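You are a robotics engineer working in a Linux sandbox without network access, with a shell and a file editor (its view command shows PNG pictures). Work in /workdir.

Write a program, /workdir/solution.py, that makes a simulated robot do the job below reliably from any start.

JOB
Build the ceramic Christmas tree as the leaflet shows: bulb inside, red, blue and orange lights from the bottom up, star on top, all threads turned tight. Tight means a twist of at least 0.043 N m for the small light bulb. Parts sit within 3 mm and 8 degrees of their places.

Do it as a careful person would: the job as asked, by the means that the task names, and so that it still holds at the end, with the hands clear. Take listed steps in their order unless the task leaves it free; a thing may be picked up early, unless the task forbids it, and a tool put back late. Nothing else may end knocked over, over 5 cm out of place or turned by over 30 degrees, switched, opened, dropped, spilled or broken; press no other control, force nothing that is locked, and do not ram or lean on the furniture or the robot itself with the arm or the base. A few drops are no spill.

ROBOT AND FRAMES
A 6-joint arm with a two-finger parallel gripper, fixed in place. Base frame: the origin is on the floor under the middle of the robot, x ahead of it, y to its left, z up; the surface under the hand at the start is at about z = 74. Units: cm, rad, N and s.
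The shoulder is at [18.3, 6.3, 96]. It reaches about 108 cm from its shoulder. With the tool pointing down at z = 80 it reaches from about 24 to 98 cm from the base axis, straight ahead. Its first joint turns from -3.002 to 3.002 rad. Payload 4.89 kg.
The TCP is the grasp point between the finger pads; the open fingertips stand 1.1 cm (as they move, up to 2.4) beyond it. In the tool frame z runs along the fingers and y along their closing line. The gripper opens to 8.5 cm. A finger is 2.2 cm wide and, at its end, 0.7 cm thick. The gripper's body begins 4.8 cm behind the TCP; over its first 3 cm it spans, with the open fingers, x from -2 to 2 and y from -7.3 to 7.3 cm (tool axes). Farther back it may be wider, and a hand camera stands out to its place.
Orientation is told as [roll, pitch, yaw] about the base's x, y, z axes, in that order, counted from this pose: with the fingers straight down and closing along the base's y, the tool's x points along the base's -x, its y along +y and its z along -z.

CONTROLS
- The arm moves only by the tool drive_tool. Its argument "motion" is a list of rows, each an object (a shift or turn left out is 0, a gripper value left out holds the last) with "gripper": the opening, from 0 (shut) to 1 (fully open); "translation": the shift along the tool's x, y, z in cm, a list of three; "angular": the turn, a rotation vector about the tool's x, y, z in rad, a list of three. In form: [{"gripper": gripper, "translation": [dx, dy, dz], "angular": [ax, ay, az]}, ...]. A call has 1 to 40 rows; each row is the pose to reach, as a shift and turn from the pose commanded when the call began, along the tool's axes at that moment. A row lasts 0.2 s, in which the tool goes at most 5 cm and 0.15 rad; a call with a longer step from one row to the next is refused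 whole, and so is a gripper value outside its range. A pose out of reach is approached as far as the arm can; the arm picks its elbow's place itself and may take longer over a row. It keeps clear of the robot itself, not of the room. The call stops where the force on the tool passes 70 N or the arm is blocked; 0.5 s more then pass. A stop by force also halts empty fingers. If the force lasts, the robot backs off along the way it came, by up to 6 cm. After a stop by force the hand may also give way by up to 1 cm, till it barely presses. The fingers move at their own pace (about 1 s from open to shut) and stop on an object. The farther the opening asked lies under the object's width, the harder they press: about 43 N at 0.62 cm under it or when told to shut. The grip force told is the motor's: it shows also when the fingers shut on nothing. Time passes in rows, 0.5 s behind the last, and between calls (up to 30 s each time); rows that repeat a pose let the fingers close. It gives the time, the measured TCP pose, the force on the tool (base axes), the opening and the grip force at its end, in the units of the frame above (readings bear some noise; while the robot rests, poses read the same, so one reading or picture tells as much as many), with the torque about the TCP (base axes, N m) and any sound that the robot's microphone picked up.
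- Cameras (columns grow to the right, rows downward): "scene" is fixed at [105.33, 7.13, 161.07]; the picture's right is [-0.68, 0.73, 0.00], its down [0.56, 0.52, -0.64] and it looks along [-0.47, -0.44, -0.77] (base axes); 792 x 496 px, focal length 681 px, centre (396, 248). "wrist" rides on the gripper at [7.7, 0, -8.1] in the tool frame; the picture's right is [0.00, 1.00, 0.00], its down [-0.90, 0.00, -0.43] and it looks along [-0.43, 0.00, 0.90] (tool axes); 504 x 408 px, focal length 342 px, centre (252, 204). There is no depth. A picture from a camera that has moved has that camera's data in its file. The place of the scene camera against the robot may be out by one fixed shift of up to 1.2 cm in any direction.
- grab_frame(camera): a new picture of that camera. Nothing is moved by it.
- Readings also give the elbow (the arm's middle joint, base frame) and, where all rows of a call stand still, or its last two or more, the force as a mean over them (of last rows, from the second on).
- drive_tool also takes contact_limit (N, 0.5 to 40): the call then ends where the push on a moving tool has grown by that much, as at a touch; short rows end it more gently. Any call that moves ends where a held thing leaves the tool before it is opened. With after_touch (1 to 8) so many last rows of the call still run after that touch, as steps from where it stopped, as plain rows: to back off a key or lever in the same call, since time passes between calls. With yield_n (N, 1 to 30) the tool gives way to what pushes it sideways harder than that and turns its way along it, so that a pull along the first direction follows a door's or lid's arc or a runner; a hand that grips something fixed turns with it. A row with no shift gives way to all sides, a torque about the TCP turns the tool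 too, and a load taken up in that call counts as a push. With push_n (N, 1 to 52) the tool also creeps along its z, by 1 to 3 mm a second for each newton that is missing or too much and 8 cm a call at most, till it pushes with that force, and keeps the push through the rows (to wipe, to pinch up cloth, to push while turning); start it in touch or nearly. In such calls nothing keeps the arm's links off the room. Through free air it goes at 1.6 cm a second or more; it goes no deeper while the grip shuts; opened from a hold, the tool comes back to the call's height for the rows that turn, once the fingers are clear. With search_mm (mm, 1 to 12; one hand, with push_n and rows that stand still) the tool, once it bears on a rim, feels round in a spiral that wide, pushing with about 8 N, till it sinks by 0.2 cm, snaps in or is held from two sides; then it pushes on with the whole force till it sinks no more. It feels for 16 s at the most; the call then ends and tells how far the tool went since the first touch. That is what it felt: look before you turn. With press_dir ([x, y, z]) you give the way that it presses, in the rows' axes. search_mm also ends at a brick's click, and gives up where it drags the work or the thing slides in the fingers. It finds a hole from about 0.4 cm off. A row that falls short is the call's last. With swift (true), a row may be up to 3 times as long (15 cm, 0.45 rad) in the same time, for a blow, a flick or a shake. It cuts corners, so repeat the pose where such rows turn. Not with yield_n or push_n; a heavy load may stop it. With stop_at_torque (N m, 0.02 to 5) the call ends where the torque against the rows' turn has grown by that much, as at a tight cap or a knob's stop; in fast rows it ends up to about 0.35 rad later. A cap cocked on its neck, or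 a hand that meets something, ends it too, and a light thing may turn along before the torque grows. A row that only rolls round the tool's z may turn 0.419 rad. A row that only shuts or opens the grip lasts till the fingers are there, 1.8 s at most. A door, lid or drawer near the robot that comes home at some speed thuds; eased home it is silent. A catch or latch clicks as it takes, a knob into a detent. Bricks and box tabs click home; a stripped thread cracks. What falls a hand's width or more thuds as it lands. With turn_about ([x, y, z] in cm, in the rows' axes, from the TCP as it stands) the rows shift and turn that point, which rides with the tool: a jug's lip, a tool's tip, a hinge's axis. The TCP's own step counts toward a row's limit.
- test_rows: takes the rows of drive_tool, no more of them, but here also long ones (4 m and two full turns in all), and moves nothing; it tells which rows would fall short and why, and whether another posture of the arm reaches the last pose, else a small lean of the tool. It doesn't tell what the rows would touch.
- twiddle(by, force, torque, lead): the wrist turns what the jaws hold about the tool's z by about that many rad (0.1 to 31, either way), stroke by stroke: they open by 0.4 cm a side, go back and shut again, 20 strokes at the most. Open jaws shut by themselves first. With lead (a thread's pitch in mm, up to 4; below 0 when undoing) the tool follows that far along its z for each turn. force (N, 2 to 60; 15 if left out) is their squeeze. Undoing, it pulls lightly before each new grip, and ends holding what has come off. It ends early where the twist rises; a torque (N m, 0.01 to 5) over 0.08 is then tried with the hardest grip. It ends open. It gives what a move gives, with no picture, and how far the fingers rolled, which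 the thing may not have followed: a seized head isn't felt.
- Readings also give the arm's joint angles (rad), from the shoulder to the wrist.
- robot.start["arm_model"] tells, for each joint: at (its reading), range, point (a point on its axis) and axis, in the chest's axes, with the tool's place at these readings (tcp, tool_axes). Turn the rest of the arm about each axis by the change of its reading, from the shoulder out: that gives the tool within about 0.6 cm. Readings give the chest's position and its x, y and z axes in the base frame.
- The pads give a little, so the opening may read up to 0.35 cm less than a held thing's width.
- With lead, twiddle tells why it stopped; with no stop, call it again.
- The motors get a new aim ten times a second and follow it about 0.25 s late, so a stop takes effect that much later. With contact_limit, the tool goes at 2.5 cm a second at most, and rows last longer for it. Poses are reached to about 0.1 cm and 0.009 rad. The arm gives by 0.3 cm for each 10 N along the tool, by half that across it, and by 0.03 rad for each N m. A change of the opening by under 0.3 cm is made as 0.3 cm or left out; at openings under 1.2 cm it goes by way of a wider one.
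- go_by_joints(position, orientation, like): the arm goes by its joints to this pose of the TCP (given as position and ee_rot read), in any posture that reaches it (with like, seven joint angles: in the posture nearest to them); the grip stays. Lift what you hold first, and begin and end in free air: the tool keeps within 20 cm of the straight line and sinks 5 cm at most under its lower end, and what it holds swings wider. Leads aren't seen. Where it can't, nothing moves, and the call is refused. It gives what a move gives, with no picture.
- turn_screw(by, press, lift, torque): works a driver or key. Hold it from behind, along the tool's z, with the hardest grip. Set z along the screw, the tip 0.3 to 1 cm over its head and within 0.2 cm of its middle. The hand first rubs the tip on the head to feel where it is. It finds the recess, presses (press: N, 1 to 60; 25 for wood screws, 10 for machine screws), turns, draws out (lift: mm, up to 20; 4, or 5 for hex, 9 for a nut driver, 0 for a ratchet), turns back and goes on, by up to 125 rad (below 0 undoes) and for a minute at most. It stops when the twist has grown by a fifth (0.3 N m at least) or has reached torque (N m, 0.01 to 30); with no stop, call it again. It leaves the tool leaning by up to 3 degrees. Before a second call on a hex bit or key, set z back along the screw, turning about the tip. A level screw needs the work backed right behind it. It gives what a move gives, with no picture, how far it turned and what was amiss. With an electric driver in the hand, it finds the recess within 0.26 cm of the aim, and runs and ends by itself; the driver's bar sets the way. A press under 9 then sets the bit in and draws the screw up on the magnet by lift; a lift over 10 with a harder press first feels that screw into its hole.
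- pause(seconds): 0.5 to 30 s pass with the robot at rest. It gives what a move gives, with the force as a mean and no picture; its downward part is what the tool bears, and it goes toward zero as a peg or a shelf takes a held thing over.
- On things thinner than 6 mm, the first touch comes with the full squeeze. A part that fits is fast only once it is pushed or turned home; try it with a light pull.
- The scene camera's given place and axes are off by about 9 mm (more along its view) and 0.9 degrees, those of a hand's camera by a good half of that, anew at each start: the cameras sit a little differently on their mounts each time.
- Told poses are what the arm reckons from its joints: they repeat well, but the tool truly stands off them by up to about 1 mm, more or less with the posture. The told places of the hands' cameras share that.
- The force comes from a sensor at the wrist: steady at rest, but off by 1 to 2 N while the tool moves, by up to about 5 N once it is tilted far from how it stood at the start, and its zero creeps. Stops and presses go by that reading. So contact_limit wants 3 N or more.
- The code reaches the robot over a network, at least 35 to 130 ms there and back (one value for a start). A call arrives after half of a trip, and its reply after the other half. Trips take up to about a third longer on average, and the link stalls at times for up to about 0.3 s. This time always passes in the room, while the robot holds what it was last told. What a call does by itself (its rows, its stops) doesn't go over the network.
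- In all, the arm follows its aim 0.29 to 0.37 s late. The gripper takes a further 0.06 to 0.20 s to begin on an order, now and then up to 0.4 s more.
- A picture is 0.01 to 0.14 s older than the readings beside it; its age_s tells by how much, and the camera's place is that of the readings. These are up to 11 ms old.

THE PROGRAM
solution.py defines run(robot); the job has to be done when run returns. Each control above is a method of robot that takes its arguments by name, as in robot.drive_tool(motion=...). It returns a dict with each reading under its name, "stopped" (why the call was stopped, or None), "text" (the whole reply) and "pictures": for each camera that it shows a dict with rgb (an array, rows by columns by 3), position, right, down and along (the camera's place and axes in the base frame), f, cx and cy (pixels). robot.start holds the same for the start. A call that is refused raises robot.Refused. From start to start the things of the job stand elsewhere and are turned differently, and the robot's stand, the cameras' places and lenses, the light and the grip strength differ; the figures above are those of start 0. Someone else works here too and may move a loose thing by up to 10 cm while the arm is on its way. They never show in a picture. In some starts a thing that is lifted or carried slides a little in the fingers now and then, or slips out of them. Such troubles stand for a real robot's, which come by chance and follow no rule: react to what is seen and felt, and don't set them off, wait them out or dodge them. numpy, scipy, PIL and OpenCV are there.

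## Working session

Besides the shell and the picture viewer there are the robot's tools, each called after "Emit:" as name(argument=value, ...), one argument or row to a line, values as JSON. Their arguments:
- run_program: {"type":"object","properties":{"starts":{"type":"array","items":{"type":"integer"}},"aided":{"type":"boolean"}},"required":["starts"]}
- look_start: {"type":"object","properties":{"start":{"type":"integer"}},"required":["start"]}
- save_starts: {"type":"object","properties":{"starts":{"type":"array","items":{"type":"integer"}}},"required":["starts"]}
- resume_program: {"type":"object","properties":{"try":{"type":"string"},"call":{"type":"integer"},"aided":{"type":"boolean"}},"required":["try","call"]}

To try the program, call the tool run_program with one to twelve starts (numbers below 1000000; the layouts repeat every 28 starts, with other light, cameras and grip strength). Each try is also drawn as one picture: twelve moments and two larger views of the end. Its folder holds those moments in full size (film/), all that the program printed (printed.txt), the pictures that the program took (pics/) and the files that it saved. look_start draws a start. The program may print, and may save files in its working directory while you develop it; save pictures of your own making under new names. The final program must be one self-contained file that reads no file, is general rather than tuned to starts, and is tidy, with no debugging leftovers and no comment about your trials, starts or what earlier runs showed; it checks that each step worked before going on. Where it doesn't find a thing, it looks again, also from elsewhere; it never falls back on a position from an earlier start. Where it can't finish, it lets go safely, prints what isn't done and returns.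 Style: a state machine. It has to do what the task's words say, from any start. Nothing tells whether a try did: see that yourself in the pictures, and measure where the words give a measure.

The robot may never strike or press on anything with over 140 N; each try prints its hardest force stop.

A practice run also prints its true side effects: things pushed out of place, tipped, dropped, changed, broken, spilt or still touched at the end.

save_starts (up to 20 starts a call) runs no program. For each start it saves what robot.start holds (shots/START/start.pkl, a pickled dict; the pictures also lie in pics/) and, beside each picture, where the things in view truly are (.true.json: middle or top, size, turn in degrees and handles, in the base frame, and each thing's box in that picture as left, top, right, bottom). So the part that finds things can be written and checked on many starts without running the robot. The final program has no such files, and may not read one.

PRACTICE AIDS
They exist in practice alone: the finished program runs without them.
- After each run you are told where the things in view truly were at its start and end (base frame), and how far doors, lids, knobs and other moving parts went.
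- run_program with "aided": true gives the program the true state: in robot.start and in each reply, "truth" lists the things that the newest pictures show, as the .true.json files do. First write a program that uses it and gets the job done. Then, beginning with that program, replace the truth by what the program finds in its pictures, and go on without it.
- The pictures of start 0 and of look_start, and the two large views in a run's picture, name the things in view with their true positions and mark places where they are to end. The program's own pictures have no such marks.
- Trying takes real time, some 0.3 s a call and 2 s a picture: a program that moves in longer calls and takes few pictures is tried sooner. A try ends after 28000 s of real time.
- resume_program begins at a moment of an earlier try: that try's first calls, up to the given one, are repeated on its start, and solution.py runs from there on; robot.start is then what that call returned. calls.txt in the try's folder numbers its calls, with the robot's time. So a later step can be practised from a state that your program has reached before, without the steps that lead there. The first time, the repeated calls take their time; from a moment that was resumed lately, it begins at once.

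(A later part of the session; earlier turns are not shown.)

```bash
cd /workdir; cat src/h_skills.py src/i_builder.py | head -c 29000
```

```text
# ---------------------------------------------------------------------------------------------
# Handling parts
# ---------------------------------------------------------------------------------------------

TIGHT = 0.065       # N m, half as much again as the bulb needs
THREAD_PITCH = 2.5  # mm
THREAD_TURN = 2 * np.pi * 10.0 * (THREAD_LENGTH - BULB.stem) / THREAD_PITCH
MISSES = np.vstack([np.zeros((2, 3)), ring(0.17, 0.0, 4), ring(0.36, 0.0, 7)])  # aims, in turn


class Hand:
    """Takes parts, carries them and puts them down or in."""

    def __init__(self, arm, world):
        self.arm, self.world = arm, world
        self.hold = None
        self.width = 0.0            # the opening for as long as the part is held
        self.taken_from = None      # the pose that the part in the fingers had
        self.taken_so = None        # and how it sat in them at first

    @property
    def part(self):
        """The pose of the part in the fingers."""
        return self.arm.pose @ self.arm.load.pose

    def still_holds(self):
        return self.arm.load is not None and abs(self.arm.opening - self.width) < 0.28

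    def place_exactly(self, goal):
        """The arm stops up to a millimetre off, so go on till it is nearer."""
        self.arm.move(goal, 1.0)
        for _ in range(5):
            error = goal.p - self.arm.pose.p
            if norm(error * [1.0, 1.0, 0.4]) < 0.06:
                break
            self.arm.shift(0.7 * error)

    def grasp(self, thing, hold):
        """Close the fingers on a part; returns the way by which they came."""
        arm, world, kind = self.arm, self.world, thing.kind
        way = way_to_pick(thing, hold, world.around(thing))
        if way is None:
            raise Setback(f"the hand does not get at the {kind.name}")
        arm.travel(way.hover, world.obstacles(), hold.opening)
        if kind is not TREE:
            thing.pose = way.place
        way.hand = way.hand.shifted(self.last_look(thing, hold))
        self.place_exactly(way.hand.shifted(way.exit * 0.75))
        if arm.move(way.hand, 0.45, touch=5.0):
            if norm(arm.pose.p - way.hand.p) > 0.45:
                raise Setback(f"the fingers met something on the way to the {kind.name}")
            arm.shift(0.12 * UP)
        self.close(hold)
        held = arm.pose.inverse() @ thing.pose
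        held.p[1] -= (held @ hold.grip.frame).p[1]
        arm.load, self.hold = Thing(kind, held), hold
        self.taken_from, self.taken_so = thing.pose, held
        if not self.still_holds():
            arm.load = None
            raise Setback(f"the fingers did not close on the {kind.name}")
        world.remove(thing)
        return way

    def close(self, hold):
        """Squeeze the part. One that is raked turns between the pads, so they follow it in steps."""
        arm, kind = self.arm, hold.kind
        self.width = hold.grip.width
        arm.grip(max(self.width - kind.squeeze, 0.0))
        if hold.rakes:
            while arm.grip_force < 10.0 and self.width > kind.grip.width:
                self.width = max(self.width - 0.4, kind.grip.width)
                arm.grip(self.width - kind.squeeze)
            self.width = max(arm.opening, kind.grip.width)

    def pick(self, thing, hold):
        arm, way = self.arm, self.grasp(thing, hold)
        if not thing.lies:
            arm.shift(1.3 * thing.pose.axis, 0.5)
        if thing.kind is TREE:
            self.look_at_load()
            if self.part.p[2] < thing.pose.p[2] + 0.7:
                self.world.put(self.put_back())
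                raise Setback("the tree slides in the fingers")
        arm.move(Pose(way.hover.p, arm.aim), 1.0)
        if not self.still_holds():
            raise Setback(f"the {thing.kind.name} did not come along")

    def put_back(self):
        """Lower the part till something bears it, and let go."""
        self.arm.shift((self.world.table - 0.6 - self.part.p[2]) * UP, 0.2, touch=self.arm.load.kind.firm)
        return self.let_go(5.0 * UP)

    def nudge(self, thing, hold, goal):
        """Lift a standing part a little, and set it down at a point close by."""
        arm = self.arm
        self.grasp(thing, hold)
        arm.shift(0.6 * UP, 0.3)
        self.place_exactly(Pose(arm.pose.p + (goal - self.part.p) * [1.0, 1.0, 0.0], arm.aim))
        self.press(goal[2], thing.kind.firm)
        return self.let_go(5.0 * UP)

    def last_look(self, thing, hold):
        """See that a part is still there just before the grasp; returns how far off it is."""
        picture, kind, point = self.arm.picture(), thing.kind, (thing.pose @ hold.grip.frame).p
        if not picture.shows(point, 12):
            return np.zeros(3)
        pose, share = fit_shape(kind.outline, thing.pose, [picture],
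                                (0.15, 0.15, 0.02, 0.02, 0.02, 1e-3), 8.0, Pose(point))
        shift = (pose @ hold.grip.frame).p - point
        if share < 0.35 or norm(shift) > 0.5:
            raise Setback(f"the {kind.name} is not where it was")
        thing.pose = thing.pose.shifted(shift)
        return shift

    def look_at_load(self):
        """See whether the part still sits in the fingers as it was taken; returns the picture."""
        arm, load = self.arm, self.arm.load
        if not self.still_holds():
            raise Setback(f"the {load.kind.name} has left the fingers")
        picture = arm.picture()
        taken = arm.pose @ self.taken_so
        frame = grip_frame((taken @ self.hold.grip.frame).p, arm.pose)
        load.pose = arm.pose.inverse() @ (measure_held_tree(taken, frame, picture) if load.kind is TREE
                                          else measure_held(load.kind, taken, self.part, frame, picture))
        return picture

    def press(self, height, force, pace=0.15):
        """Lower the part straight down to where it should bear; False if nothing bears it."""
        arm, reached = self.arm, np.inf
        while arm.shift((height - 0.55 - self.part.p[2]) * UP, pace, touch=force):
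            if self.part.p[2] > reached - 0.08 or self.part.p[2] < height + 0.15:
                return True
            reached = self.part.p[2]
            arm.shift(0.25 * UP, 0.25)
        return False

    def hover_over(self, hole):
        """Bring the part upright over a hole; returns the way in and where the mouth is seen."""
        arm, world, kind = self.arm, self.world, self.arm.load.kind
        obstacles = world.obstacles()
        below = world.obstacles([world.foot, world.bulb]) if kind is TREE else obstacles
        for _ in range(4):
            way = way_to_hole(hole, self.hold, arm.load.pose, below)
            if way is None:
                raise Setback(f"the hand does not get at the place for the {kind.name}")
            arm.travel(way.hover, obstacles)
            mouth = find_hole(self.look_at_load(), hole)
            askew = norm(rotation_vector(self.part.R @ way.place.R.T)[:3 if kind is STAR else 2])
            if askew < 0.06 and norm(self.part.p - way.place.p - way.exit) < 0.5:
                return way, mouth
        raise Setback(f"the {kind.name} does not keep still in the fingers")

    def insert(self, hole):
        """Put the part into a hole, feeling round for it if need be, and let go."""
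        arm, kind = self.arm, self.arm.load.kind
        for miss in MISSES:
            way, mouth = self.hover_over(hole)
            depth = self.hold.depth(arm.load.pose, hole)
            over = Pose(arm.pose.p + mouth + miss + 0.6 * UP - self.part.p, arm.aim)
            if kind is TREE and arm.move(over, 0.45, touch=kind.weight):
                arm.move(way.hover, 1.0)
                raise Setback("the tree met something on its way down")
            self.place_exactly(over)
            borne = self.press(mouth[2] - depth, kind.firm)
            sunk = mouth[2] - self.part.p[2]
            log('insert', kind.name, 'lean', self.hold.lean, 'miss', miss[:2], 'sunk %.2f/%.2f' % (sunk, depth), 'now', (self.part.p - mouth)[:2], 'tilt %.2f' % self.part.tilt, 'F', arm.force)
            if borne and sunk > (0.25 if kind is BULB else depth - 0.35):
                return self.let_go(min(hole.rise, 5.0) * UP)
            arm.shift((way.hover.p[2] - arm.pose.p[2]) * UP, 0.6)
            if not borne:
                break
        raise Setback(f"the {kind.name} does not go into its place")

    def set_down(self, places):
        """Put the part down so that it has one of these poses."""
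        arm, kind, obstacles = self.arm, self.arm.load.kind, self.world.obstacles()
        way = best_way(places, self.hold, arm.load.pose, obstacles, 5.0)
        if way is None:
            raise Setback(f"the hand does not get at the place for the {kind.name}")
        arm.travel(way.hover, obstacles)
        height = way.place.p[2]
        if not arm.shift((height + 0.9 - self.part.p[2]) * UP, 0.45, touch=kind.firm):
            self.press(height, kind.firm)
        log('set_down', kind.name, self.part.p - way.place.p, 'tilt %.2f' % self.part.tilt, 'F', arm.force)
        if self.part.p[2] > height + (2.5 if kind is TREE else 1.5):
            arm.move(way.hover, 1.0)
            raise Setback(f"the {kind.name} met something on its way down")
        return self.let_go(5.0 * UP)

    def let_go(self, exit):
        """Open the fingers and draw them off the part, which is returned as it was left."""
        arm = self.arm
        thing = Thing(arm.load.kind, self.part)
        arm.grip(self.hold.opening)
        arm.load = None
        top = Pose(arm.pose.p + exit, arm.aim)
        goals = [top.shifted(-step * top.axis * [1.0, 1.0, 0.0]) for step in np.arange(0, 6, 0.5)]
        arm.move(goals[np.argmax(Posture(goals).spare > 0.1)], 1.0)
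        return thing

    def screw_in(self, bulb):
        """Turn the bulb in its socket till the twist rises; if that is early, till it does twice."""
        arm, world = self.arm, self.world
        hold = Hold(BULB, 0.0)
        hand = Pose((bulb.pose @ hold.grip.frame).p + hold.contact[2] * UP,
                    hand_axes(bearing(bulb.pose.p - ARM_BASE)))
        arm.travel(hand.shifted(5.0 * UP), world.obstacles(), 4.0)
        if not shows_colour(bulb, [arm.picture()]):
            raise Setback("the bulb is not in its socket")
        self.place_exactly(hand.shifted(3.5 * UP))
        if arm.move(hand, 0.45, touch=5.0):
            raise Setback("the fingers met something on the way to the bulb")
        rolled, stiff, tight = 0.0, False, False
        for _ in range(9):
            reply = arm.note(arm.robot.twiddle(by=6.0, force=15.0, torque=TIGHT, lead=THREAD_PITCH))
            rolled += abs(reply["fingers rolled"])
            was_stiff, stiff = stiff, "twist" in (reply["stopped"] or "")
            tight = stiff and (was_stiff or rolled > 0.85 * THREAD_TURN)
            log('twiddle', reply["fingers rolled"], reply["stopped"], arm.pose.p - hand.p, reply["ft_torque"])
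            if tight or (reply["stopped"] and not stiff):
                break
        arm.grip(4.0)
        arm.move(Pose(hand.p + 5.0 * UP, arm.aim), 1.0)
        if not tight:
            raise Setback("the bulb does not get tight")


# ---------------------------------------------------------------------------------------------
# The job
# ---------------------------------------------------------------------------------------------

class Builder:
    """The state machine. Each state is a method that returns the next state."""

    MOST_SETBACKS = 30
    MOST_SETBACKS_IN_A_ROW = 7
    MOST_STEPS = 200

    def __init__(self, robot):
        self.arm = Arm(robot)
        self.world = World()
        self.scout = Scout(self.arm, self.world)
        self.planner = Planner(self.world)
        self.hand = Hand(self.arm, self.world)
        self.site = None        # where the tree is to be built
        self.corrections = collections.Counter()
        # The last two are raised where a fit makes no sense of a picture.
        self.troubles = Setback, robot.Refused, ValueError, cv2.error

    def run(self):
        state, setbacks = self.survey, []
        for _ in range(self.MOST_STEPS):
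            try:
                log('STATE', state.__name__)
                state = state()
            except self.troubles as trouble:
                print(f"{state.__name__}: {trouble}")
                setbacks.append(len(self.undone()))
                if (len(setbacks) >= self.MOST_SETBACKS
                        or setbacks.count(setbacks[-1]) >= self.MOST_SETBACKS_IN_A_ROW):
                    break
                state = self.recover
            if state is None:
                print("The tree is built.")
                return
        self.give_up()

    def undone(self):
        world = self.world
        steps = ["bulb screwed tight"] * (not world.bulb_tight)
        steps += ["tree on its foot"] * (not world.tree_on_foot)
        return steps + [f"{seat(Pose(), place).kind.name} (place {place + 1})"
                        for place in range(TOP + 1) if place not in world.fitted]

    def loose(self, kind):
        for thing in self.world.loose:
            if thing.kind is kind:
                return thing
        raise Setback(f"the {kind.name} is not to be seen")

    # -- States ---------------------------------------------------------------------------------

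    def survey(self):
        self.scout.survey()
        if self.site is not None and apart(self.world.foot.pose.p, self.site) > 1.5:
            self.site = None
        return self.decide

    def decide(self):
        """Go on with the first step of the leaflet that is not done."""
        world = self.world
        if not world.tree_on_foot:
            if self.site is None:
                self.site = self.planner.choose_site()
                log('site', self.site, 'foot', world.foot.pose.p)
            if world.perched() and not self.corrections["light"]:
                return self.secure_light
            if self.planner.in_the_way(self.site):
                return self.make_room
            if apart(world.foot.pose.p, self.site) > 1.5:
                return self.move_foot
            if world.bulb is None:
                return self.insert_bulb
            return self.place_tree if world.bulb_tight else self.tighten_bulb
        off_centre = apart(world.tree.pose.p, world.foot.pose.p)
        if off_centre > 0.2 and not world.fitted and self.corrections["tree"] < 2:
            return self.centre_tree
        if len(world.fitted - {TOP}) < len(SOCKETS):
            return self.fit_light
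        return self.check if TOP in world.fitted else self.fit_star

    def secure_light(self):
        """Stand a light that leans on something in the board, before it falls into a corner."""
        light = self.world.perched()[0]
        self.corrections["light"] += 1
        if self.scout.inspect(light) and light in self.world.perched():
            self.park(light)
        return self.decide

    def make_room(self):
        """Stand a light that the tree would hit in the board."""
        lights = self.planner.in_the_way(self.site)
        self.park(max(lights, key=lambda light: self.room_round(light)))
        return self.decide

    def move_foot(self):
        """Bring the foot to where the hand gets at all sides of the tree."""
        world, foot = self.world, self.world.foot
        around = world.around(foot)
        places = [upright(self.site, foot.pose.yaw + spin) for spin in SPINS]
        found = best_hold(holds_for(foot), lambda hold: way_to_pick(foot, hold, around),
                          lambda hold: best_way(places, hold, hold.pose, around, 5.0))
        if found is None:
            self.site = None
            raise Setback("the foot cannot be carried")
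        self.hand.pick(foot, found[0])
        world.foot = self.hand.set_down(places)
        world.foot.pose = upright((*world.foot.pose.p[:2], world.table))
        self.scout.inspect_foot()
        return self.decide

    def insert_bulb(self):
        world, bulb = self.world, self.loose(BULB)
        if not self.scout.inspect(bulb):
            return self.decide
        hole = Hole(world.foot.pose @ (SOCKET_HEIGHT * UP), colour="dark")
        around = world.obstacles([bulb])
        found = best_hold(holds_for(bulb), lambda hold: way_to_pick(bulb, hold, around),
                          lambda hold: way_to_hole(hole, hold, hold.pose, around))
        if found is None:
            self.free_up(bulb)
            return self.decide
        self.hand.pick(bulb, found[0])
        world.bulb = self.hand.insert(hole)
        self.scout.inspect_foot()
        if world.bulb is None:
            raise Setback("the bulb has not stayed in its socket")
        return self.decide

    def tighten_bulb(self):
        world = self.world
        self.hand.screw_in(world.bulb)
        world.bulb_tight = True
        self.scout.inspect_foot()
        return self.decide

    def place_tree(self):
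        world, tree = self.world, self.world.tree
        yaws = [yaw for _, yaw in self.planner.tree_yaws(world.foot.pose.p)] or [0.0]
        self.scout.inspect_tree()
        around, bare = world.obstacles([tree]), world.obstacles([tree, world.foot, world.bulb])
        collar = collar_of(world.foot.pose)
        found = best_hold(holds_for(tree), lambda hold: way_to_pick(tree, hold, around),
                          lambda hold: way_to_hole(collar, hold, hold.pose, bare))
        if found is None:
            raise Setback("the hand does not get at the tree")
        self.hand.pick(tree, found[0])
        for yaw in yaws:
            collar.yaws = yaw + np.arange(4) * np.pi / 2
            if way_to_hole(collar, found[0], self.arm.load.pose, bare):
                break
        world.tree = self.hand.insert(collar)
        self.scout.inspect_tree()
        log('tree on foot', world.tree.pose.p - world.foot.pose.p, 'tilt %.3f' % world.tree.pose.tilt)
        return self.decide

    def centre_tree(self):
        world, tree = self.world, self.world.tree
        self.corrections["tree"] += 1
        found = best_hold(holds_for(tree), lambda hold: way_to_pick(tree, hold, world.around(tree)))
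        if found is not None:
            world.tree = self.hand.nudge(tree, found[0], world.foot.pose @ (SEAT_HEIGHT * UP))
            self.scout.inspect_tree()
            log('tree on foot', world.tree.pose.p - world.foot.pose.p, 'tilt %.3f' % world.tree.pose.tilt)
        return self.decide

    def fit_light(self):
        world = self.world
        colour = next(colour for place, (colour, _) in enumerate(SOCKETS)
                      if place not in world.fitted)
        light, hold, place = self.planner.next_light(colour)
        if hold is None:
            self.park(light)
        elif self.scout.inspect(light):
            self.hand.pick(light, hold)
            self.hand.insert(hole_of(world.tree.pose, place))
            self.confirm(place)
        return self.decide

    def fit_star(self):
        world, star = self.world, self.loose(STAR)
        self.scout.inspect_tree()
        if len(world.fitted) < len(SOCKETS):
            raise Setback("a light is missing from the tree")
        if not self.scout.inspect(star):
            return self.decide
        self.set_on_top(star)
        return self.decide

    def check(self):
        """Look the finished tree over, and take the hand away."""
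        world = self.world
        self.scout.inspect_tree()
        if self.undone():
            raise Setback("a part is missing from the tree")
        star, place = self.scout.inspect_star(), seat(world.tree.pose, TOP)
        askew = max(abs(wrap(star.pose.yaw - place.pose.yaw, np.pi / 2)), star.pose.tilt - 0.05)
        log('star', star.spot - place.spot, 'askew %.3f tilt %.3f' % (askew, star.pose.tilt))
        if (askew > 0.09 or norm(star.spot - place.spot) > 0.35) and self.corrections["star"] < 2:
            self.corrections["star"] += 1
            world.fitted.discard(TOP)
            world.loose.append(star)
            self.set_on_top(star)
            return self.decide
        self.scout.rise()
        return None

    def recover(self):
        """Free the hand, then look at everything anew."""
        self.put_away()
        return self.survey

    def give_up(self):
        for step in (self.put_away, self.let_go, self.scout.rise):
            try:
                step()
            except self.troubles as trouble:
                print(f"give_up: {trouble}")
        print("Not done: " + (", ".join(self.undone()) or "the last check") + ".")

    # -- Steps that several states share --------------------------------------------------------

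    def let_go(self):
        if self.hand.still_holds():
            self.hand.put_back()

    def room_round(self, thing):
        return min(apart(thing.spot, other.spot) for other in self.world.loose + [self.world.foot]
                   if other is not thing)

    def set_on_top(self, star):
        hole, around = hole_of(self.world.tree.pose, TOP), self.world.obstacles([star])
        found = best_hold(holds_for(star), lambda hold: way_to_pick(star, hold, around),
                          lambda hold: way_to_hole(hole, hold, hold.pose, around))
        if found is None:
            self.free_up(star)
        else:
            self.hand.pick(star, found[0])
            self.hand.insert(hole)
            self.confirm(TOP)

    def confirm(self, place):
        """See that the part just let go of has stayed in its place."""
        self.world.fitted.add(place)
        if not shows_colour(seat(self.world.tree.pose, place), [self.arm.picture()]):
            raise Setback("a part has not stayed on the tree")

    def board_hole_for(self, hold, held, obstacles):
        """The (way, hole) of the board's best free hole, or (None, None)."""
        tall = [thing.pose.p for thing in (self.world.foot, self.world.tree) if thing is not None]
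        holes = sorted(self.planner.free_board_holes(), key=lambda hole: -min(
            [apart(hole.mouth, thing.spot) for thing in self.world.loose]
            + [0.3 * apart(hole.mouth, spot) for spot in tall + [self.site] if spot is not None]))
        for hole in holes:
            way = way_to_hole(hole, hold, held, obstacles)
            if way is not None:
                return way, hole
        return None, None

    def park(self, light):
        """Stand a light in a hole of the board, from where it is easy to take."""
        if not self.scout.inspect(light):
            return
        around = self.world.obstacles([light])
        found = best_hold(holds_for(light), lambda hold: way_to_pick(light, hold, around),
                          lambda hold: self.board_hole_for(hold, hold.pose, around)[0])
        if found is None:
            self.free_up(light)
        else:
            self.hand.pick(light, found[0])
            self.stand_in_board()

    def stand_in_board(self):
        world = self.world
        hole = self.board_hole_for(self.hand.hold, self.arm.load.pose, world.obstacles())[1]
        if hole is None:
            raise Setback("the hand does not get at the board")
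        part = self.hand.insert(hole)
        part.pose = upright(hole.mouth - part.kind.stem * UP, part.pose.yaw)
        world.loose.append(part)
        if not shows_colour(part, [self.arm.picture()]):
            raise Setback(f"the {part.kind.name} has not stayed in the board")

    def free_up(self, thing):
        """Lay a part that cannot be stood up as it lies down elsewhere, or park its neighbour."""
        world, kind, around = self.world, thing.kind, self.world.obstacles([thing])
        for holds in (shifting_holds(kind, kind.lying_grip), raking_holds(kind)) * bool(thing.lies):
            found = best_hold(holds, lambda hold: way_to_pick(thing, hold, around))
            if found is not None:
                self.hand.pick(thing, found[0])
                self.lay_down()
                return
        near = [other for other in world.loose if other is not thing and other.kind is not BULB
                and apart(other.spot, thing.spot) < 9.0]
        if not near or self.corrections["neighbour"] >= 6:
            raise Setback(f"the hand does not get at the {kind.name}")
        self.corrections["neighbour"] += 1
        self.park(min(near, key=lambda other: apart(other.spot, thing.spot) + 4.0 * other.lies))

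    def lay_down(self):
        """Put the part down, the way up that it had, on a free spot where it is easy to take."""
        world, kind, before = self.world, self.arm.load.kind, self.hand.taken_from
        obstacles, middle = world.obstacles(), before @ (kind.spot * UP)
        before = before.shifted((world.table - (before @ kind.surface)[:, 2].min()) * UP)
        for spot in self.planner.resting_spots(kind, middle, self.site):
            places = [before.turned(rotation(turn * UP), middle).shifted((spot - middle) * [1, 1, 0])
                      for turn in SPINS[::2]]
            places = [place for place in places if easy_to_take(Thing(kind, place), obstacles)]
            if places and best_way(places, self.hand.hold, self.arm.load.pose, obstacles, 5.0):
                world.put(self.hand.set_down(places))
                return
        raise Setback(f"there is no free spot for the {kind.name}")

    def put_away(self):
        """Leave the hand empty and open, with what it held put down safely."""
        arm, hand = self.arm, self.hand
        if hand.still_holds():
            try:
                if arm.load.kind in (BULB, TREE, FOOT):
                    self.world.put(hand.set_down([hand.taken_from]))
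                else:
                    self.stand_in_board()
            except Setback as trouble:
                print(f"put_away: {trouble}")
        if hand.still_holds():
            self.lay_down()
        arm.load = None
        if arm.opening < 2.0:
            arm.grip(2.4)


def run(robot):
    Builder(robot).run()
```

```bash
cd /workdir; cat src/h_skills.py src/i_builder.py | tail -c +29001
```

```text
(no output)
```

```bash
cd /workdir; cat src/g_plan.py
```

```text
# ---------------------------------------------------------------------------------------------
# Choosing how to hold a part and where to put the hand
# ---------------------------------------------------------------------------------------------

SPINS = np.arange(32) * np.pi / 16
FRONT_LEANS = (0.12, 0.25, 0.4, 0.6)
LEANS = {"light": (0.4, 0.6, 0.8, 1.0), "star": (0.0, 0.2, 0.4, 0.6, 0.8),
         "tree": (0.0, 0.2, 0.4, 0.6, 0.8, 0.95, 1.1, 1.2), "foot": (0.0, 0.15, 0.3, 0.45, 0.6),
         "bulb": (0.0, 0.3, 0.6), "lying": (0.7, 0.85, 1.0, 1.15)}
SLANTS = (-1.05, -0.87, -0.57, -0.27, 0.0, 0.3, 0.7, 1.0)   # of the hand over a part that stays lying


class Hold:
    """A way to hold a part. `lean` is the angle between its axis and the hand's.

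    The part sits so far out on the pads that they reach no lower than it has room for. A light
    may instead be held at the pads' `front` edge, which keeps the fingers off the branches, and
    a part that lies in a tight spot in one `corner` of them (-1 or 1), or at their very ends,
    so that the hand can be `tipped` to a side.
    """

    def __init__(self, kind, lean, lying_grip=None, front=False, corner=0, tipped=False):
        self.kind, self.lean, self.tipped = kind, lean, tipped
        self.grip, self.lying = lying_grip or kind.grip, lying_grip is not None
        self.rakes = self.lying and lying_grip is not kind.lying_grip
        self.opening = self.grip.width + (2.0 if kind is TREE else 0.6 if corner or tipped else 1.0)
        slant, room, deepest = lean, kind.room, 1.0
        if self.lying:
            slant = lean - np.copysign(np.pi / 2, lean)
            room = (kind.grip.width / 2 - 0.16) * (0.5 if tipped else 1.0)
            deepest = kind.grip.width / 2 - 0.26
        inset = min(deepest, room / (1.1 * abs(np.sin(slant)) + np.cos(slant)))
        across = 1.1 * (1 - inset) * np.sign(slant)
        if front:
            across, inset = 0.5 * lean - 0.5, 0.55
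        if corner:
            across, inset = 0.8 * corner, min(inset, 0.55)
        closed = kind.grip.width if self.rakes else self.grip.width
        self.contact = np.array([across, 0.0, fingertip(closed) - inset])
        self.pose = Pose(self.contact) @ (self.grip.frame @ Pose(R=hand_axes(0.0, lean))).inverse()

    def depth(self, held, hole):
        """How deep the part can go into a hole before the pads are near its rim."""
        tip = fingertip(self.grip.width)
        edge = held.inverse() @ line([-1.1, 0.0, tip], [1.1, 0.0, tip], 0.1)
        return np.min(edge[norm(edge[:, :2]) < hole.rim, 2] - 0.2, initial=self.kind.stem)

    def spins(self, pose):
        """The poses that this part has to the hand, all of which look the same."""
        if self.kind is STAR:
            angles = (0.0, np.pi)
        elif self.lying:
            angles = bearing(-np.sign(self.lean) * UP @ pose.R) + np.array(
                [-0.16, -0.11, 0.11, 0.16] if self.tipped else [0.0])
        else:
            angles = SPINS
        return [pose @ upright((0.0, 0.0, 0.0), angle) for angle in angles]


class Hole:
    """Where a part goes in."""

    def __init__(self, mouth, radius=None, colour=None, rim=3.0, yaws=SPINS, rise=3.4):
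        self.mouth = mouth
        self.radius = radius    # if it shows as a dark dot
        self.colour = colour    # of what is round it, if it is known by that
        self.rim = rim          # how far out the pads have to stay above the mouth
        self.yaws = yaws        # how the part may be turned in it
        self.rise = rise        # from how far above its place the part goes straight down


class Way:
    """A hand pose with a free, straight way between it and `hand` shifted by `exit`."""

    def __init__(self, place, hand, exit, worth):
        self.place, self.hand, self.exit, self.worth = place, hand, exit, worth

    @property
    def hover(self):
        return self.hand.shifted(self.exit)


def best_way(places, hold, held, obstacles, rise, slanted=False):
    """The roomiest way for the hand with the part, `held` so, at one of these poses; or None."""
    ways = [Way(place, place @ held.inverse(), rise * UP, 0.0) for place in places]
    if slanted:
        ways += [Way(way.place, way.hand, rise * (up * UP - out * way.hand.axis * [1, 1, 0]), worth)
                 for way in ways for up, out, worth in [(1.0, 0.8, -0.05)] + [(0.6, 1.5, -0.3)] * hold.lying]
    gaps, load = np.full(len(ways), 0.9), Thing(hold.kind, held)
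    for share in (0.0, 1.0, 0.15, 0.3, 0.5, 0.75):
        poses = [way.hand.shifted(share * way.exit) for way in ways]
        found = obstacles.gaps(poses, hold.opening, load if share * rise > 2.2 else None)
        if hold.rakes and share == 0.0:
            found = np.min([found] + [obstacles.gaps(poses, opening) for opening
                                      in np.arange(hold.kind.grip.width, hold.opening, 1.0)], 0)
        gaps = np.minimum(gaps, found + (0.3 if share == 0.0 else 0.0))
        keep = (found > 0.14) & (Posture(poses).spare > 0.4)
        ways, gaps = [way for way, good in zip(ways, keep) if good], gaps[keep]
        if not ways:
            return None
    posture = Posture([way.hover for way in ways])
    for way, worth in zip(ways, gaps + 0.05 * np.minimum(posture.spare, 5.0)
                          - 0.04 * np.abs(posture.roll)):
        way.worth += worth
    return max(ways, key=lambda way: way.worth)


def way_to_pick(thing, hold, obstacles):
    return best_way(hold.spins(thing.pose), hold, hold.pose, obstacles, 5.5, slanted=True)


def way_to_hole(hole, hold, held, obstacles):
    """The best way to put the part upright into a hole."""
    places = [upright(hole.mouth - hold.depth(held, hole) * UP, yaw) for yaw in hole.yaws]
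    return best_way(places, hold, held, obstacles, hole.rise)


def holds_for(thing):
    """The holds with which a part can be taken as it is and then stood upright."""
    kind, name = thing.kind, thing.kind.name.split()[-1]
    if thing.lies:
        return [Hold(kind, lean, kind.lying_grip) for lean in LEANS["lying"]]
    holds = [Hold(kind, lean, front=True) for lean in FRONT_LEANS if name == "light"]
    return holds + [Hold(kind, lean) for lean in LEANS[name]]


def shifting_holds(kind, grip):
    """The holds with which a lying part can be taken and laid down elsewhere."""
    holds = [Hold(kind, side * (np.pi / 2 + slant), grip) for side in (-1, 1) for slant in SLANTS]
    for lean in (np.pi / 2, -np.pi / 2):
        holds += [Hold(kind, lean, grip, corner=corner) for corner in (-1, 1)]
        holds += [Hold(kind, lean * share, grip, tipped=True) for share in (0.8, 1.0, 1.2)
                  if kind is not STAR and grip is kind.lying_grip]
    return holds


def raking_holds(kind):
    """Holds that close slantwise on a lying part, so that the fingers can run along a wall."""
    holds = []
    for angle in np.arange(12) * np.pi / 12:
        frame = Pose(kind.spot * UP, kind.lying_grip.frame.R @ rotation([angle, 0.0, 0.0]))
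        across = (frame.inverse() @ kind.surface)[:, 1]
        middle = Pose([0.0, (across.min() + across.max()) / 2, 0.0])
        holds += shifting_holds(kind, Grip(frame @ middle, np.ptp(across)))
    return holds


def lean_worth(hold):
    """A moderate lean lets the camera see the end of a light and keeps the pads well on it."""
    if hold.rakes:
        return -0.3 * abs(abs(hold.lean) - np.pi / 2) - 0.1 * hold.grip.width
    if hold.lying:
        return -0.45 * abs(abs(hold.lean) - 0.8)
    return -0.45 * abs(hold.lean - 0.3 * (hold.kind in LIGHTS.values()))


def best_hold(holds, *way_finders):
    """The hold for which all these functions find the best ways, with its worth; or None."""
    best = None
    for hold in holds:
        worths = []
        for find in way_finders:
            way = find(hold)
            if way is None:
                break
            worths.append(way.worth)
        else:
            worth = min(worths) + 0.2 * np.mean(worths) + lean_worth(hold)
            if best is None or worth > best[1]:
                best = hold, worth
    return best


def easy_to_take(thing, obstacles):
    """Whether the hand has ample room to take a part so that it can be stood upright."""
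    way = way_to_pick(thing, holds_for(thing)[1], obstacles)
    return way is not None and way.worth > 0.5 and abs(Posture([way.hand]).roll[0]) < 2.0


def collar_of(foot, yaws=SPINS):
    """The collar on the foot, which the tree goes over."""
    return Hole(foot @ ((SEAT_HEIGHT + TREE.stem) * UP), yaws=yaws, rise=8.0)


def hole_of(tree, place):
    """The hole at a numbered place of the tree. The star stands in line with two red lights."""
    if place == TOP:
        return Hole(tree @ (TREE_HEIGHT * UP), yaws=tree.yaw + np.arange(4) * np.pi / 2)
    mouth = tree @ SOCKETS[place][1]
    return Hole(mouth, SOCKET_RADIUS, rim=0.5,
                yaws=bearing(tree.p - mouth) + np.linspace(-0.3, 0.3, 7))


class Planner:
    """Judges places and orders before the arm is sent there."""

    CLEARING = 11.6     # loose parts this near the tree's axis are in its way

    def __init__(self, world):
        self.world = world

    def fixed(self, *extra):
        """Obstacles as they will be once the parts have been taken from where they are."""
        world = self.world
        lights = [thing for thing in world.loose if thing.kind is not STAR]
        return world.obstacles(lights + [world.foot, world.tree, world.bulb], extra)

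    def tree_worth(self, pose):
        """How well the hand gets at the worst place of a tree that stands so; None if not."""
        tree, worst = Thing(TREE, pose), np.inf
        places = sorted(range(TOP + 1), key=lambda place: -apart(seat(pose, place).spot, ARM_BASE))
        obstacles = self.fixed(tree)
        for place in places:
            found = best_hold(holds_for(seat(pose, place))[:4], lambda hold: way_to_hole(
                hole_of(pose, place), hold, hold.pose, obstacles))
            if found is None:
                return None
            worst = min(worst, found[1])
        return worst

    def tree_yaws(self, site):
        """Yaws (within a quarter turn) at which a tree on this site can be finished, best first."""
        yaws = np.arange(6) * np.pi / 12
        worths = [self.tree_worth(upright(site + SEAT_HEIGHT * UP, yaw)) for yaw in yaws]
        return sorted(((worth, yaw) for worth, yaw in zip(worths, yaws) if worth is not None),
                      reverse=True)

    def can_screw(self, site):
        """Whether the upright hand can turn freely over a bulb in a foot on this site."""
        world = self.world
        outward = bearing(site - ARM_BASE)
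        hands = [Pose(site + height * UP, hand_axes(outward + turn))
                 for height in (8.5, 14.0) for turn in np.linspace(-2.4, 2.4, 13)]
        obstacles = world.obstacles([world.foot, world.bulb])
        return obstacles.gaps(hands, 4.0).min() > 0.6 and Posture(hands).spare.min() > 1.0

    def in_the_way(self, site):
        """The lights that are too near a site, or have fallen on the foot."""
        world = self.world
        return [thing for thing in world.loose if thing.kind in LIGHTS.values()
                and (apart(thing.spot, site) < self.CLEARING
                     or apart(thing.spot, world.foot.pose.p) < FOOT_RADIUS)]

    def choose_site(self):
        """Where the tree is to be built: where the foot stands, unless that is out of reach."""
        world = self.world
        here = world.foot.pose.p
        lights = [thing for thing in world.loose if thing.kind in LIGHTS.values()]
        spots = world.free_spots(FOOT_RADIUS + 2.0, lights + [world.foot, world.bulb])
        tall = np.vstack([thing.surface for thing in world.things() if thing.kind in (STAR, TREE)])
        spots = spots[cKDTree(tall[:, :2]).query(spots[:, :2])[0] > TREE_RADIUS + 3.0]
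        spots = spots[(apart(spots, ARM_BASE) < 84.0) & (apart(spots, here) > 2.5)]
        costs = apart(spots, here) + [3.0 * len(self.in_the_way(spot)) for spot in spots]
        tried = []
        for site in [here, *spots[np.argsort(costs)]]:
            if len(tried) > 40 or any(apart(site, other) < 2.5 for other in tried):
                continue
            tried.append(site)
            if self.can_screw(site):
                yaws = self.tree_yaws(site)
                if len(yaws) >= 2 and yaws[0][0] > 0.6:
                    return site.copy()
        raise Setback("there is no place at which the hand gets at all sides of the tree")

    def resting_spots(self, kind, near, site):
        """Free spots to put a part down on, the handiest first."""
        world = self.world
        spots = world.free_spots(11.0 if kind.weight else 4.5)
        if site is not None and kind is not FOOT:
            spots = spots[apart(spots, site) > (21.0 if kind is TREE else 15.0)]
        costs = (np.abs(apart(spots, ARM_BASE) - 60.0) + 0.3 * apart(spots, near)
                 + 2.0 * np.maximum(24.0 - world.fence.depth(spots), 0.0)
                 + 2.0 * np.maximum(9.0 - depth_within(world.corners, spots), 0.0))
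        return spots[np.argsort(costs)][:90:3]

    def free_board_holes(self):
        world = self.world
        return [Hole(mouth, BOARD_HOLE_RADIUS) for mouth in world.board.pose @ BOARD_HOLES
                if all(apart(mouth, thing.spot) > 2.5 for thing in world.loose)]

    def next_light(self, colour):
        """(light, hold, place) for the next light of a colour; hold and place may be None."""
        world = self.world
        lights = [thing for thing in world.loose if thing.kind is LIGHTS[colour]]
        places = [place for place, socket in enumerate(SOCKETS)
                  if socket[0] == colour and place not in world.fitted]
        if len(lights) < len(places):
            raise Setback(f"a {colour} light is not to be seen")
        holds, everything = holds_for(seat(world.tree.pose, places[0])), world.obstacles()
        to_socket = {place: {hold: way_to_hole(hole_of(world.tree.pose, place), hold, hold.pose,
                                               everything) for hold in holds} for place in places}
        table = {}
        for light in lights:
            around = world.obstacles([light])
            to_light = {hold: None if light.lies else way_to_pick(light, hold, around)
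                        for hold in holds}
            for place in places:
                table[light, place] = best_hold(holds, to_light.get, to_socket[place].get)
        order = max(itertools.permutations(lights, len(places)), key=lambda order: sum(
            -5.0 if table[pair] is None else table[pair][1] for pair in zip(order, places)))
        pairs = [pair for pair in zip(order, places) if table[pair] is not None]
        if not pairs:
            return order[0], None, None
        light, place = max(pairs, key=lambda pair: table[pair][1])
        return light, table[light, place][0], place
```

```bash
cd /workdir; cat src/f_world.py
```

```text
# ---------------------------------------------------------------------------------------------
# What stands where
# ---------------------------------------------------------------------------------------------

TABLE_HEIGHT = 74.0     # a first guess; it is measured on the board
TALLEST = 30.0          # nothing on the table is taller
REACH = 110.0
TOP = len(SOCKETS)      # the star's place, numbered after the sockets


def seat(tree, place):
    """The kind of part that belongs at a numbered place on the tree, and its pose there."""
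    if place == TOP:
        return Thing(STAR, tree @ Pose((TREE_HEIGHT - STAR.stem) * UP))
    colour, socket = SOCKETS[place]
    return Thing(LIGHTS[colour], tree @ Pose(socket - LIGHTS[colour].stem * UP))


class World:
    """What is known of the table and the things on it."""

    def __init__(self):
        self.table = TABLE_HEIGHT
        self.corners = None     # of the table top
        self.stand = (ARM_BASE + ring(25.0, 0.0))[:, :2]    # round the room that the robot takes
        self.fence = None
        self.leaflet = self.board = self.foot = self.tree = None
        self.blocks = []
        self.loose = []         # lights, bulb and star that are not built in
        self.bulb = None        # the bulb, once it is in its socket
        self.bulb_tight = False
        self.fitted = set()     # the places on the tree that have their part

    @property
    def tree_on_foot(self):
        return self.tree is not None and self.tree.pose.p[2] > self.table + SEAT_HEIGHT / 2

    def things(self):
        things = [self.leaflet, self.board, self.foot, self.tree, self.bulb]
        if self.tree is not None:
            things += [seat(self.tree.pose, place) for place in self.fitted]
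        return [thing for thing in things + self.blocks + self.loose if thing is not None]

    def remove(self, thing):
        self.loose = [other for other in self.loose if other is not thing]
        self.foot, self.tree, self.bulb = (None if other is thing else other
                                           for other in (self.foot, self.tree, self.bulb))

    def put(self, thing):
        if thing.kind is FOOT:
            self.foot = thing
        elif thing.kind is TREE:
            self.tree = thing
        else:
            self.loose.append(thing)

    def obstacles(self, without=(), extra=()):
        things = [thing for thing in self.things() if thing not in without] + list(extra)
        return Obstacles(np.vstack([thing.surface for thing in things]), self.table, self.fence)

    def around(self, thing):
        """The obstacles for taking a thing: all but itself and what is inside it."""
        inside = thing.kind is FOOT or (thing.kind is TREE and self.tree_on_foot)
        return self.obstacles([thing, self.foot, self.bulb] if inside else [thing])

    def headroom(self):
        """Obstacles for as long as the places of the things are not known."""
        return Obstacles(ARM_BASE[None], self.table + TALLEST - 2.5, self.fence)

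    def on_table(self, points, margin=0.0):
        return depth_within(self.corners, points) > margin

    def free_spots(self, radius, without=()):
        """Points of the table top that have this much free room round them."""
        spots = np.stack(np.meshgrid(*map(np.arange, self.corners.min(0), self.corners.max(0),
                                          (1.5, 1.5)), [self.table]), -1).reshape(-1, 3)
        taken = np.vstack([thing.surface for thing in self.things() if thing not in without])
        free = cKDTree(taken[:, :2]).query(spots[:, :2])[0] > radius
        return spots[free & self.on_table(spots, radius + 1.0)]

    def trace_table(self, pictures):
        everywhere = ARM_BASE[:2] + 1.25 * REACH * np.array([[-0.5, -1.0], [1.0, 1.0]])
        corners = Chart(pictures, self.table, everywhere).outline()
        if corners is None or len(corners) < 3:
            raise Setback("the table is not in view")
        self.corners = corners
        self.draw_fence(4.0)

    def draw_fence(self, margin):
        """Walls may stand anywhere but over the table and between its front and the robot."""
        hull = ConvexHull(self.corners)
        lengths = norm(np.diff(self.corners[hull.simplices], axis=1))[:, 0]
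        front = hull.equations[np.argmax(lengths * (hull.equations @ [*ARM_BASE[:2], 1.0] > 0))]
        edge = self.corners[self.corners @ front[:2] + front[2] > -10.0]
        self.fence = Fence(self.corners, np.vstack([edge, self.stand]), margin)

    def settled(self, kind, pose):
        """A measured pose, put right by the fact that the part stands or lies on something."""
        spot = pose @ (kind.spot * UP)
        if pose.tilt < 0.3 and pose.p[2] < self.table + 0.45:
            return upright((spot[0], spot[1], self.table), pose.yaw)
        if pose.tilt < 0.2 and self.in_hole(Thing(kind, pose)):
            return upright((spot[0], spot[1], self.table + WOOD_HEIGHT - kind.stem), pose.yaw)
        for height in self.table + kind.grip.width / 2 + np.array([0.0, WOOD_HEIGHT]):
            if kind is not STAR and pose.tilt > 1.2 and -1.0 < spot[2] - height < kind.grip.width / 2:
                flat = pose.turned(swing(pose.axis, pose.axis * [1.0, 1.0, kind is not BULB]), spot)
                return flat.shifted((height - spot[2]) * UP)
        return pose

    def in_hole(self, thing):
        """Whether the stem of a small part is in a hole of the board or of a block."""
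        mouths = [*(self.board.pose @ BOARD_HOLES),
                  *(block.pose @ (WOOD_HEIGHT * UP) for block in self.blocks)]
        return norm(np.array(mouths) - thing.pose @ (thing.kind.stem * UP)).min() < 0.45

    def perched(self):
        """Lights that lean on something, and may fall at a touch."""
        return [thing for thing in self.loose if thing.kind in LIGHTS.values()
                and 0.1 < thing.pose.tilt < 0.9 and not self.in_hole(thing)]

    def may_be_loose(self, kind, place):
        """Whether a small part that is not built in can be at this place."""
        if not self.on_table(place) or norm(self.leaflet.pose @ LEAFLET_FACE - place).min() < 0.9:
            return False
        if kind is BULB:
            return not self.bulb_tight and place[2] < self.table + 7.0
        if self.tree is not None and apart(place, self.tree.pose.p) < TREE_RADIUS + 2.0:
            return all(norm(seat(self.tree.pose, index).spot - place) > (1.5 if index == TOP else 0.7)
                       for index in range(TOP + 1))
        return place[2] < self.table + 8.0

    def find_loose(self, pictures):
        """The small parts that two or more of the pictures show anywhere but in their places."""
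        found = []
        for kind in SMALL_KINDS:
            for place, views in triangulate(kind, pictures, self.table, self.table + TALLEST):
                if (self.may_be_loose(kind, place)
                        and all(norm(place - other.spot) > 1.1 for other in found)):
                    pose, share = measure_small(kind, place, views, self.table)
                    if share > (0.65 if kind in LIGHTS.values() and len(views) < 4 else 0.5):
                        found.append(Thing(kind, self.settled(kind, pose)))
        return found

    def missing(self):
        """The kinds of small parts of which fewer are known than the tree needs."""
        needed = collections.Counter([BULB] + [seat(Pose(), place).kind for place in range(TOP + 1)])
        return list(needed - collections.Counter(thing.kind for thing in self.things()))


def in_frame(pose, points):
    """Which points the hand camera shows well from this tool pose, with the fingers open."""
    local = (pose @ WRIST_CAMERA).inverse() @ points
    across, down = np.abs(local[:, 0]) / local[:, 2], local[:, 1] / local[:, 2]
    return ((local[:, 2] > 0) & (norm(local) < 66.0) & (across < 0.68) & (down > -0.54)
            & ((down < 0.12) | ((across < 0.28) & (down < 0.5))))


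def look_at(target, distance, heading, lean):
    """The tool pose from which the hand camera has the target just above the fingers."""
    camera = Pose(R=hand_axes(heading, lean)) @ WRIST_CAMERA
    return Pose(target - camera @ (distance * unit([0.0, -0.1, 1.0])), hand_axes(heading, lean))


class Scout:
    """Takes the pictures from which the world is known."""

    def __init__(self, arm, world):
        self.arm, self.world = arm, world
        self.chance = np.random.default_rng(1)      # so that each new look is from elsewhere
        self.calibrated = False

    def leave_start(self):
        """Trace the table from afar, and draw the arm in from wherever a wall may be."""
        arm, world = self.arm, self.world
        scene = arm.scene_picture()
        arm.scene_camera.balance([scene])
        world.trace_table([scene])
        arm.move(self.place_above(arm.aim), 2.5)
        parts = np.vstack([arm.pose.p, Posture([arm.pose]).links[0]])
        world.stand = np.vstack([world.stand, *(parts[:, None] + ring(8.0, 0.0, 8))[..., :2]])
        world.draw_fence(4.0)

    def place_above(self, axes):
        """A pose over everything on the table, drawn in as far as reach and walls ask for."""
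        here, inward = self.arm.pose.p, -level(Posture([self.arm.pose]).pan[0])
        top = np.r_[here[:2], max(here[2], self.world.table + TALLEST + 5.0)]
        goals = [Pose(top + step * inward, axes)
                 for step in np.arange(0.0, max(apart(here, ARM_BASE) - 32.0, 1.0), 2.0)]
        gaps = self.world.headroom().gaps(goals, FULL_OPENING)
        return goals[np.argmax(np.minimum(gaps, 1.5) + np.minimum(Posture(goals).spare, 1.0))]

    def rise(self):
        """Go up to above everything on the table."""
        arm, world = self.arm, self.world
        if arm.pose.p[2] > world.table + TALLEST + 4.5:
            return
        goal = self.place_above(hand_axes(bearing(arm.pose.p - ARM_BASE)))
        if world.board is None or find_path(arm.pose, goal, world.obstacles(), arm.opening) is None:
            arm.move(self.place_above(arm.aim), 0.5, touch=10.0)
        else:
            arm.travel(goal, world.obstacles())

    def sweep(self):
        """Pictures from above that show each part of the table from several sides."""
        arm, world = self.arm, self.world
        scene, pictures, poses = arm.scene_picture(), [], []
        for _ in range(14):
            whole = cv2.boxPoints(cv2.minAreaRect(np.float32(world.corners))).astype(float)
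            spots = np.c_[self.chance.uniform(whole.min(0), whole.max(0), (900, 2)),
                          np.full(900, world.table)]
            spots = spots[(depth_within(whole, spots) > 0.0) & (apart(spots, ARM_BASE) < REACH)]
            options = [Pose(spot + (TALLEST + self.chance.uniform(4.0, 11.0)) * UP, hand_axes(
                bearing(spot - ARM_BASE) + self.chance.uniform(-2.0, 2.0),
                self.chance.uniform(-0.4, 0.3))) for spot in spots]
            spots[::4, 2] += TREE_HEIGHT
            counts = sum((in_frame(pose, spots) for pose in poses), np.zeros(len(spots), int))
            worth = np.interp(counts, [0, 1, 2, 3], [1.0, 1.0, 0.5, 0.0]) / len(spots)
            worth[~world.on_table(spots, -3.0)] *= 5.0      # corners that have not been traced
            obstacles, here = world.headroom(), station(arm.pose)
            options = [pose for pose, gap in zip(options, obstacles.gaps(options, FULL_OPENING))
                       if gap > 2.9 and all(apart((pose @ WRIST_CAMERA).p, picture.pose.p) > 14.0
                                            for picture in pictures)]
            gains = [worth @ in_frame(pose, spots) for pose in options]
            if not options or max(gains) < 0.035:
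                break
            pose = max(zip(options, gains), key=lambda option: option[1] * (
                1.0 - 0.003 * effort(station(option[0]), here)))[0]
            if not arm.try_travel(pose, obstacles, FULL_OPENING):
                continue
            poses.append(pose)
            pictures.append(arm.picture())
            if not self.calibrated:
                arm.camera.balance(pictures)
                world.trace_table([scene] + pictures)
        world.draw_fence(1.0)
        return scene, pictures

    def circle(self, target, distance, count, radius=1.5, variety=0.6, obstacles=None):
        """Pictures of a thing of this radius from sides that are `variety` rad apart."""
        arm, obstacles = self.arm, obstacles or self.world.obstacles()
        ranges = self.chance.uniform(1.0, 1.9, 700)
        options = [look_at(target, distance * factor, self.chance.uniform(-np.pi, np.pi),
                           self.chance.uniform(-0.45, 0.6)) for factor in ranges]
        eyes = np.array([(pose @ WRIST_CAMERA).p for pose in options])
        usable = obstacles.gaps(options, FULL_OPENING, raised=2.5) > 2.0
        usable[usable] = obstacles.in_sight(eyes[usable], target, radius)
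        options = [pose for pose, good in zip(options, usable) if good]
        if len(options) < count:
            raise Setback("no place to look from")
        stations, sights = np.array([station(pose) for pose in options]), eyes[usable] - target
        drawback = 0.4 * ranges[usable]
        drawback += np.maximum(angle_between(sights, UP) - 0.75, 0.0)
        novelty, chosen = np.full(len(options), variety), []
        for _ in range(count):
            last = stations[chosen[-1]] if chosen else station(arm.pose)
            chosen.append(np.argmax(novelty - drawback - 0.003 * effort(stations, last)))
            turn = np.abs(stations[:, 3] - stations[chosen[-1], 3]) if count > 4 else 0.0
            novelty = np.minimum(novelty, angle_between(sights, sights[chosen[-1]]) + 0.25 * turn)
        pictures = []
        while chosen:
            chosen.sort(key=lambda index: -effort(stations[index], station(arm.pose)))
            if arm.try_travel(options[chosen.pop()], obstacles, FULL_OPENING):
                pictures.append(arm.picture())
        if len(pictures) < max(count - 1, 2):
            raise Setback("no free way to a place to look from")
        return pictures

    def survey(self):
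        """Find everything anew."""
        world = self.world
        if world.corners is None:
            self.leave_start()
        self.rise()
        scene, pictures = self.sweep()
        rough = self.find(TREE, Chart([scene] + pictures, world.table, world.corners), [0.0])
        pictures += self.circle(rough.pose.p + 10.0 * UP, 32.0, 2, obstacles=world.headroom())
        self.find_large(Chart(pictures, world.table, world.corners))
        if not self.calibrated:
            pictures += self.calibrate()
        for thing in [world.leaflet] + world.blocks:
            thing.pose = measure_flat(thing, pictures, 1.5 * ON_TABLE, 9.0)[0]
        world.board.pose = measure_board(world.board.pose, pictures)[0]
        world.loose = world.find_loose(pictures)
        if world.tree_on_foot:
            self.inspect_tree()
        else:
            world.fitted = set()
            self.inspect_foot()
        self.search(pictures)

    def search(self, pictures):
        """Look from other places, and under the branches, for as long as a part is missing."""
        world = self.world
        for _ in range(2):
            if not world.missing():
                return
            log('missing', [kind.name for kind in world.missing()])
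            pictures += self.sweep()[1]
            for spot in world.foot.pose @ ring(FOOT_RADIUS + 1.2, 1.0, 6):
                with contextlib.suppress(Setback):
                    pictures += self.circle(spot, 22.0, 2)
            world.loose = [thing for thing in world.find_loose(pictures)
                           if thing.kind is not BULB or world.bulb is None]

    @staticmethod
    def find(kind, chart, yaws, avoid=()):
        pose, score = chart.search(kind, yaws, avoid)
        if score < (0.3 if kind is TREE else 0.5):
            raise Setback(f"the {kind.name} is not to be seen")
        return Thing(kind, pose)

    def find_large(self, chart):
        world = self.world
        rough = self.find(TREE, chart, [0.0]).pose.p
        views = [picture for picture in chart.pictures if picture.shows(rough + 8.0 * UP)]
        heights = [world.table] + [world.table + SEAT_HEIGHT] * world.bulb_tight
        pose, count = measure_tree(rough, heights, views)
        if count < 7:
            raise Setback("the tree is not to be seen standing")
        world.tree = Thing(TREE, pose)
        world.leaflet = self.find(LEAFLET, Chart(chart.pictures, world.table, world.corners, world.tree),
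                                  np.arange(0.0, 2 * np.pi, 0.04))
        if not world.tree_on_foot:
            world.foot = self.find(FOOT, chart, [0.0])
        elif apart(world.foot.pose.p, pose.p) > 3.5:
            world.foot.pose = upright((*pose.p[:2], world.table))
        board = self.find(BOARD, chart, np.arange(0.0, np.pi, 0.06))
        world.board, world.blocks = board, []
        avoid = [(board.pose @ [x, 0.0, 0.0], 9.0) for x in (-2.0, 2.0)]
        for _ in range(2):
            pose, score = chart.search(BLOCK, np.arange(0.0, np.pi / 2, 0.13), avoid)
            world.blocks += [Thing(BLOCK, pose)] * int(score > 0.5)
            avoid.append((pose.p, 5.5))

    def calibrate(self):
        """Learn how the hand camera sits, and the height of the table, from the board."""
        world, camera = self.world, self.arm.camera
        unknown = [Thing(STAR, block.pose.shifted(0.8 * UP)) for block in world.blocks]
        pictures = self.circle(world.board.pose @ (WOOD_HEIGHT * UP), 22.0, 7, variety=1.5,
                               obstacles=world.obstacles(extra=unknown))
        pose, self.calibrated = calibrate(camera, world.board.pose, pictures)
        if not self.calibrated:
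            camera.mount = Pose()
            raise Setback("the holes of the board do not fit the pictures")
        for thing in [world.leaflet, world.foot] + world.blocks:
            thing.pose.p[2] = pose.p[2]
        world.board.pose, world.table = pose, pose.p[2]
        return pictures

    def inspect(self, thing):
        """Measure a loose part, and its neighbours, from near by; False if it has moved."""
        world, before = self.world, thing.spot
        others = [other for other in world.loose + [world.bulb] if other not in (None, thing)]
        fresh = [seen for seen in world.find_loose(self.circle(before, 17.0, 2, 3.2, 0.55))
                 if not any(other.kind is seen.kind and norm(other.spot - seen.spot) < 1.2
                            for other in others)]
        same = min((seen for seen in fresh if seen.kind is thing.kind), default=None,
                   key=lambda seen: norm(seen.spot - before))
        if same is None:
            raise Setback(f"the {thing.kind.name} is not where it was")
        thing.pose = same.pose
        world.loose += [seen for seen in fresh if seen is not same and seen.kind is not BULB]
        return norm(thing.spot - before) < 1.0

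    def inspect_foot(self):
        """Measure the foot, and see whether the bulb is in its socket."""
        world = self.world
        pictures = self.circle(world.foot.pose @ (SOCKET_HEIGHT * UP), 20.0, 3, radius=5.5)
        for reach in (14.0, 5.0):
            world.foot.pose, share = measure_flat(world.foot, pictures, reach=reach)
        if share < 0.5:
            raise Setback("the foot is not where it was")
        if socket_is_empty(world.foot.pose, pictures):
            world.bulb, world.bulb_tight = None, False
        else:
            depth = THREAD_LENGTH if world.bulb_tight else BULB.stem
            world.bulb = Thing(BULB, world.foot.pose @ Pose((SOCKET_HEIGHT - depth) * UP))
            world.loose = [thing for thing in world.loose if thing.kind is not BULB]

    def inspect_star(self):
        """Measure the star on the top of the tree."""
        place = seat(self.world.tree.pose, TOP)
        pose, share = measure_small(STAR, place.spot, self.circle(place.spot, 17.0, 2, 4.0, 0.7),
                                    place.pose.p[2])
        if share < 0.5:
            raise Setback("the star is not on the tree")
        return Thing(STAR, pose)

    def inspect_tree(self):
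        """Measure the tree, and see which of its places have their part."""
        world = self.world
        known = world.tree.pose
        pictures = self.circle(known @ (12.0 * UP), 27.0, 4 if world.tree_on_foot else 2,
                               radius=19.0, variety=0.9)
        pose, count = measure_tree(known.p, [known.p[2]], pictures, 1.5)
        if count < 3 * len(pictures):
            raise Setback("the tree is not where it was")
        quarters = np.round(wrap(known.yaw - pose.yaw) / (np.pi / 2))
        world.tree.pose = pose @ upright((0.0, 0.0, 0.0), quarters * np.pi / 2)
        if world.tree_on_foot:
            bare = Obstacles(world.tree.surface, world.table, world.fence)
            for place in range(TOP + 1):
                part = seat(world.tree.pose, place)
                views = [picture for picture in pictures if picture.shows(part.spot, 20)
                         and bare.in_sight(picture.pose.p, part.spot, 0.7)[0]]
                stray = any(norm(thing.spot - part.spot) < 1.6 for thing in world.loose)
                if stray or (views and not shows_colour(part, views)):
                    world.fitted.discard(place)
                elif views:
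                    world.fitted.add(place)
```

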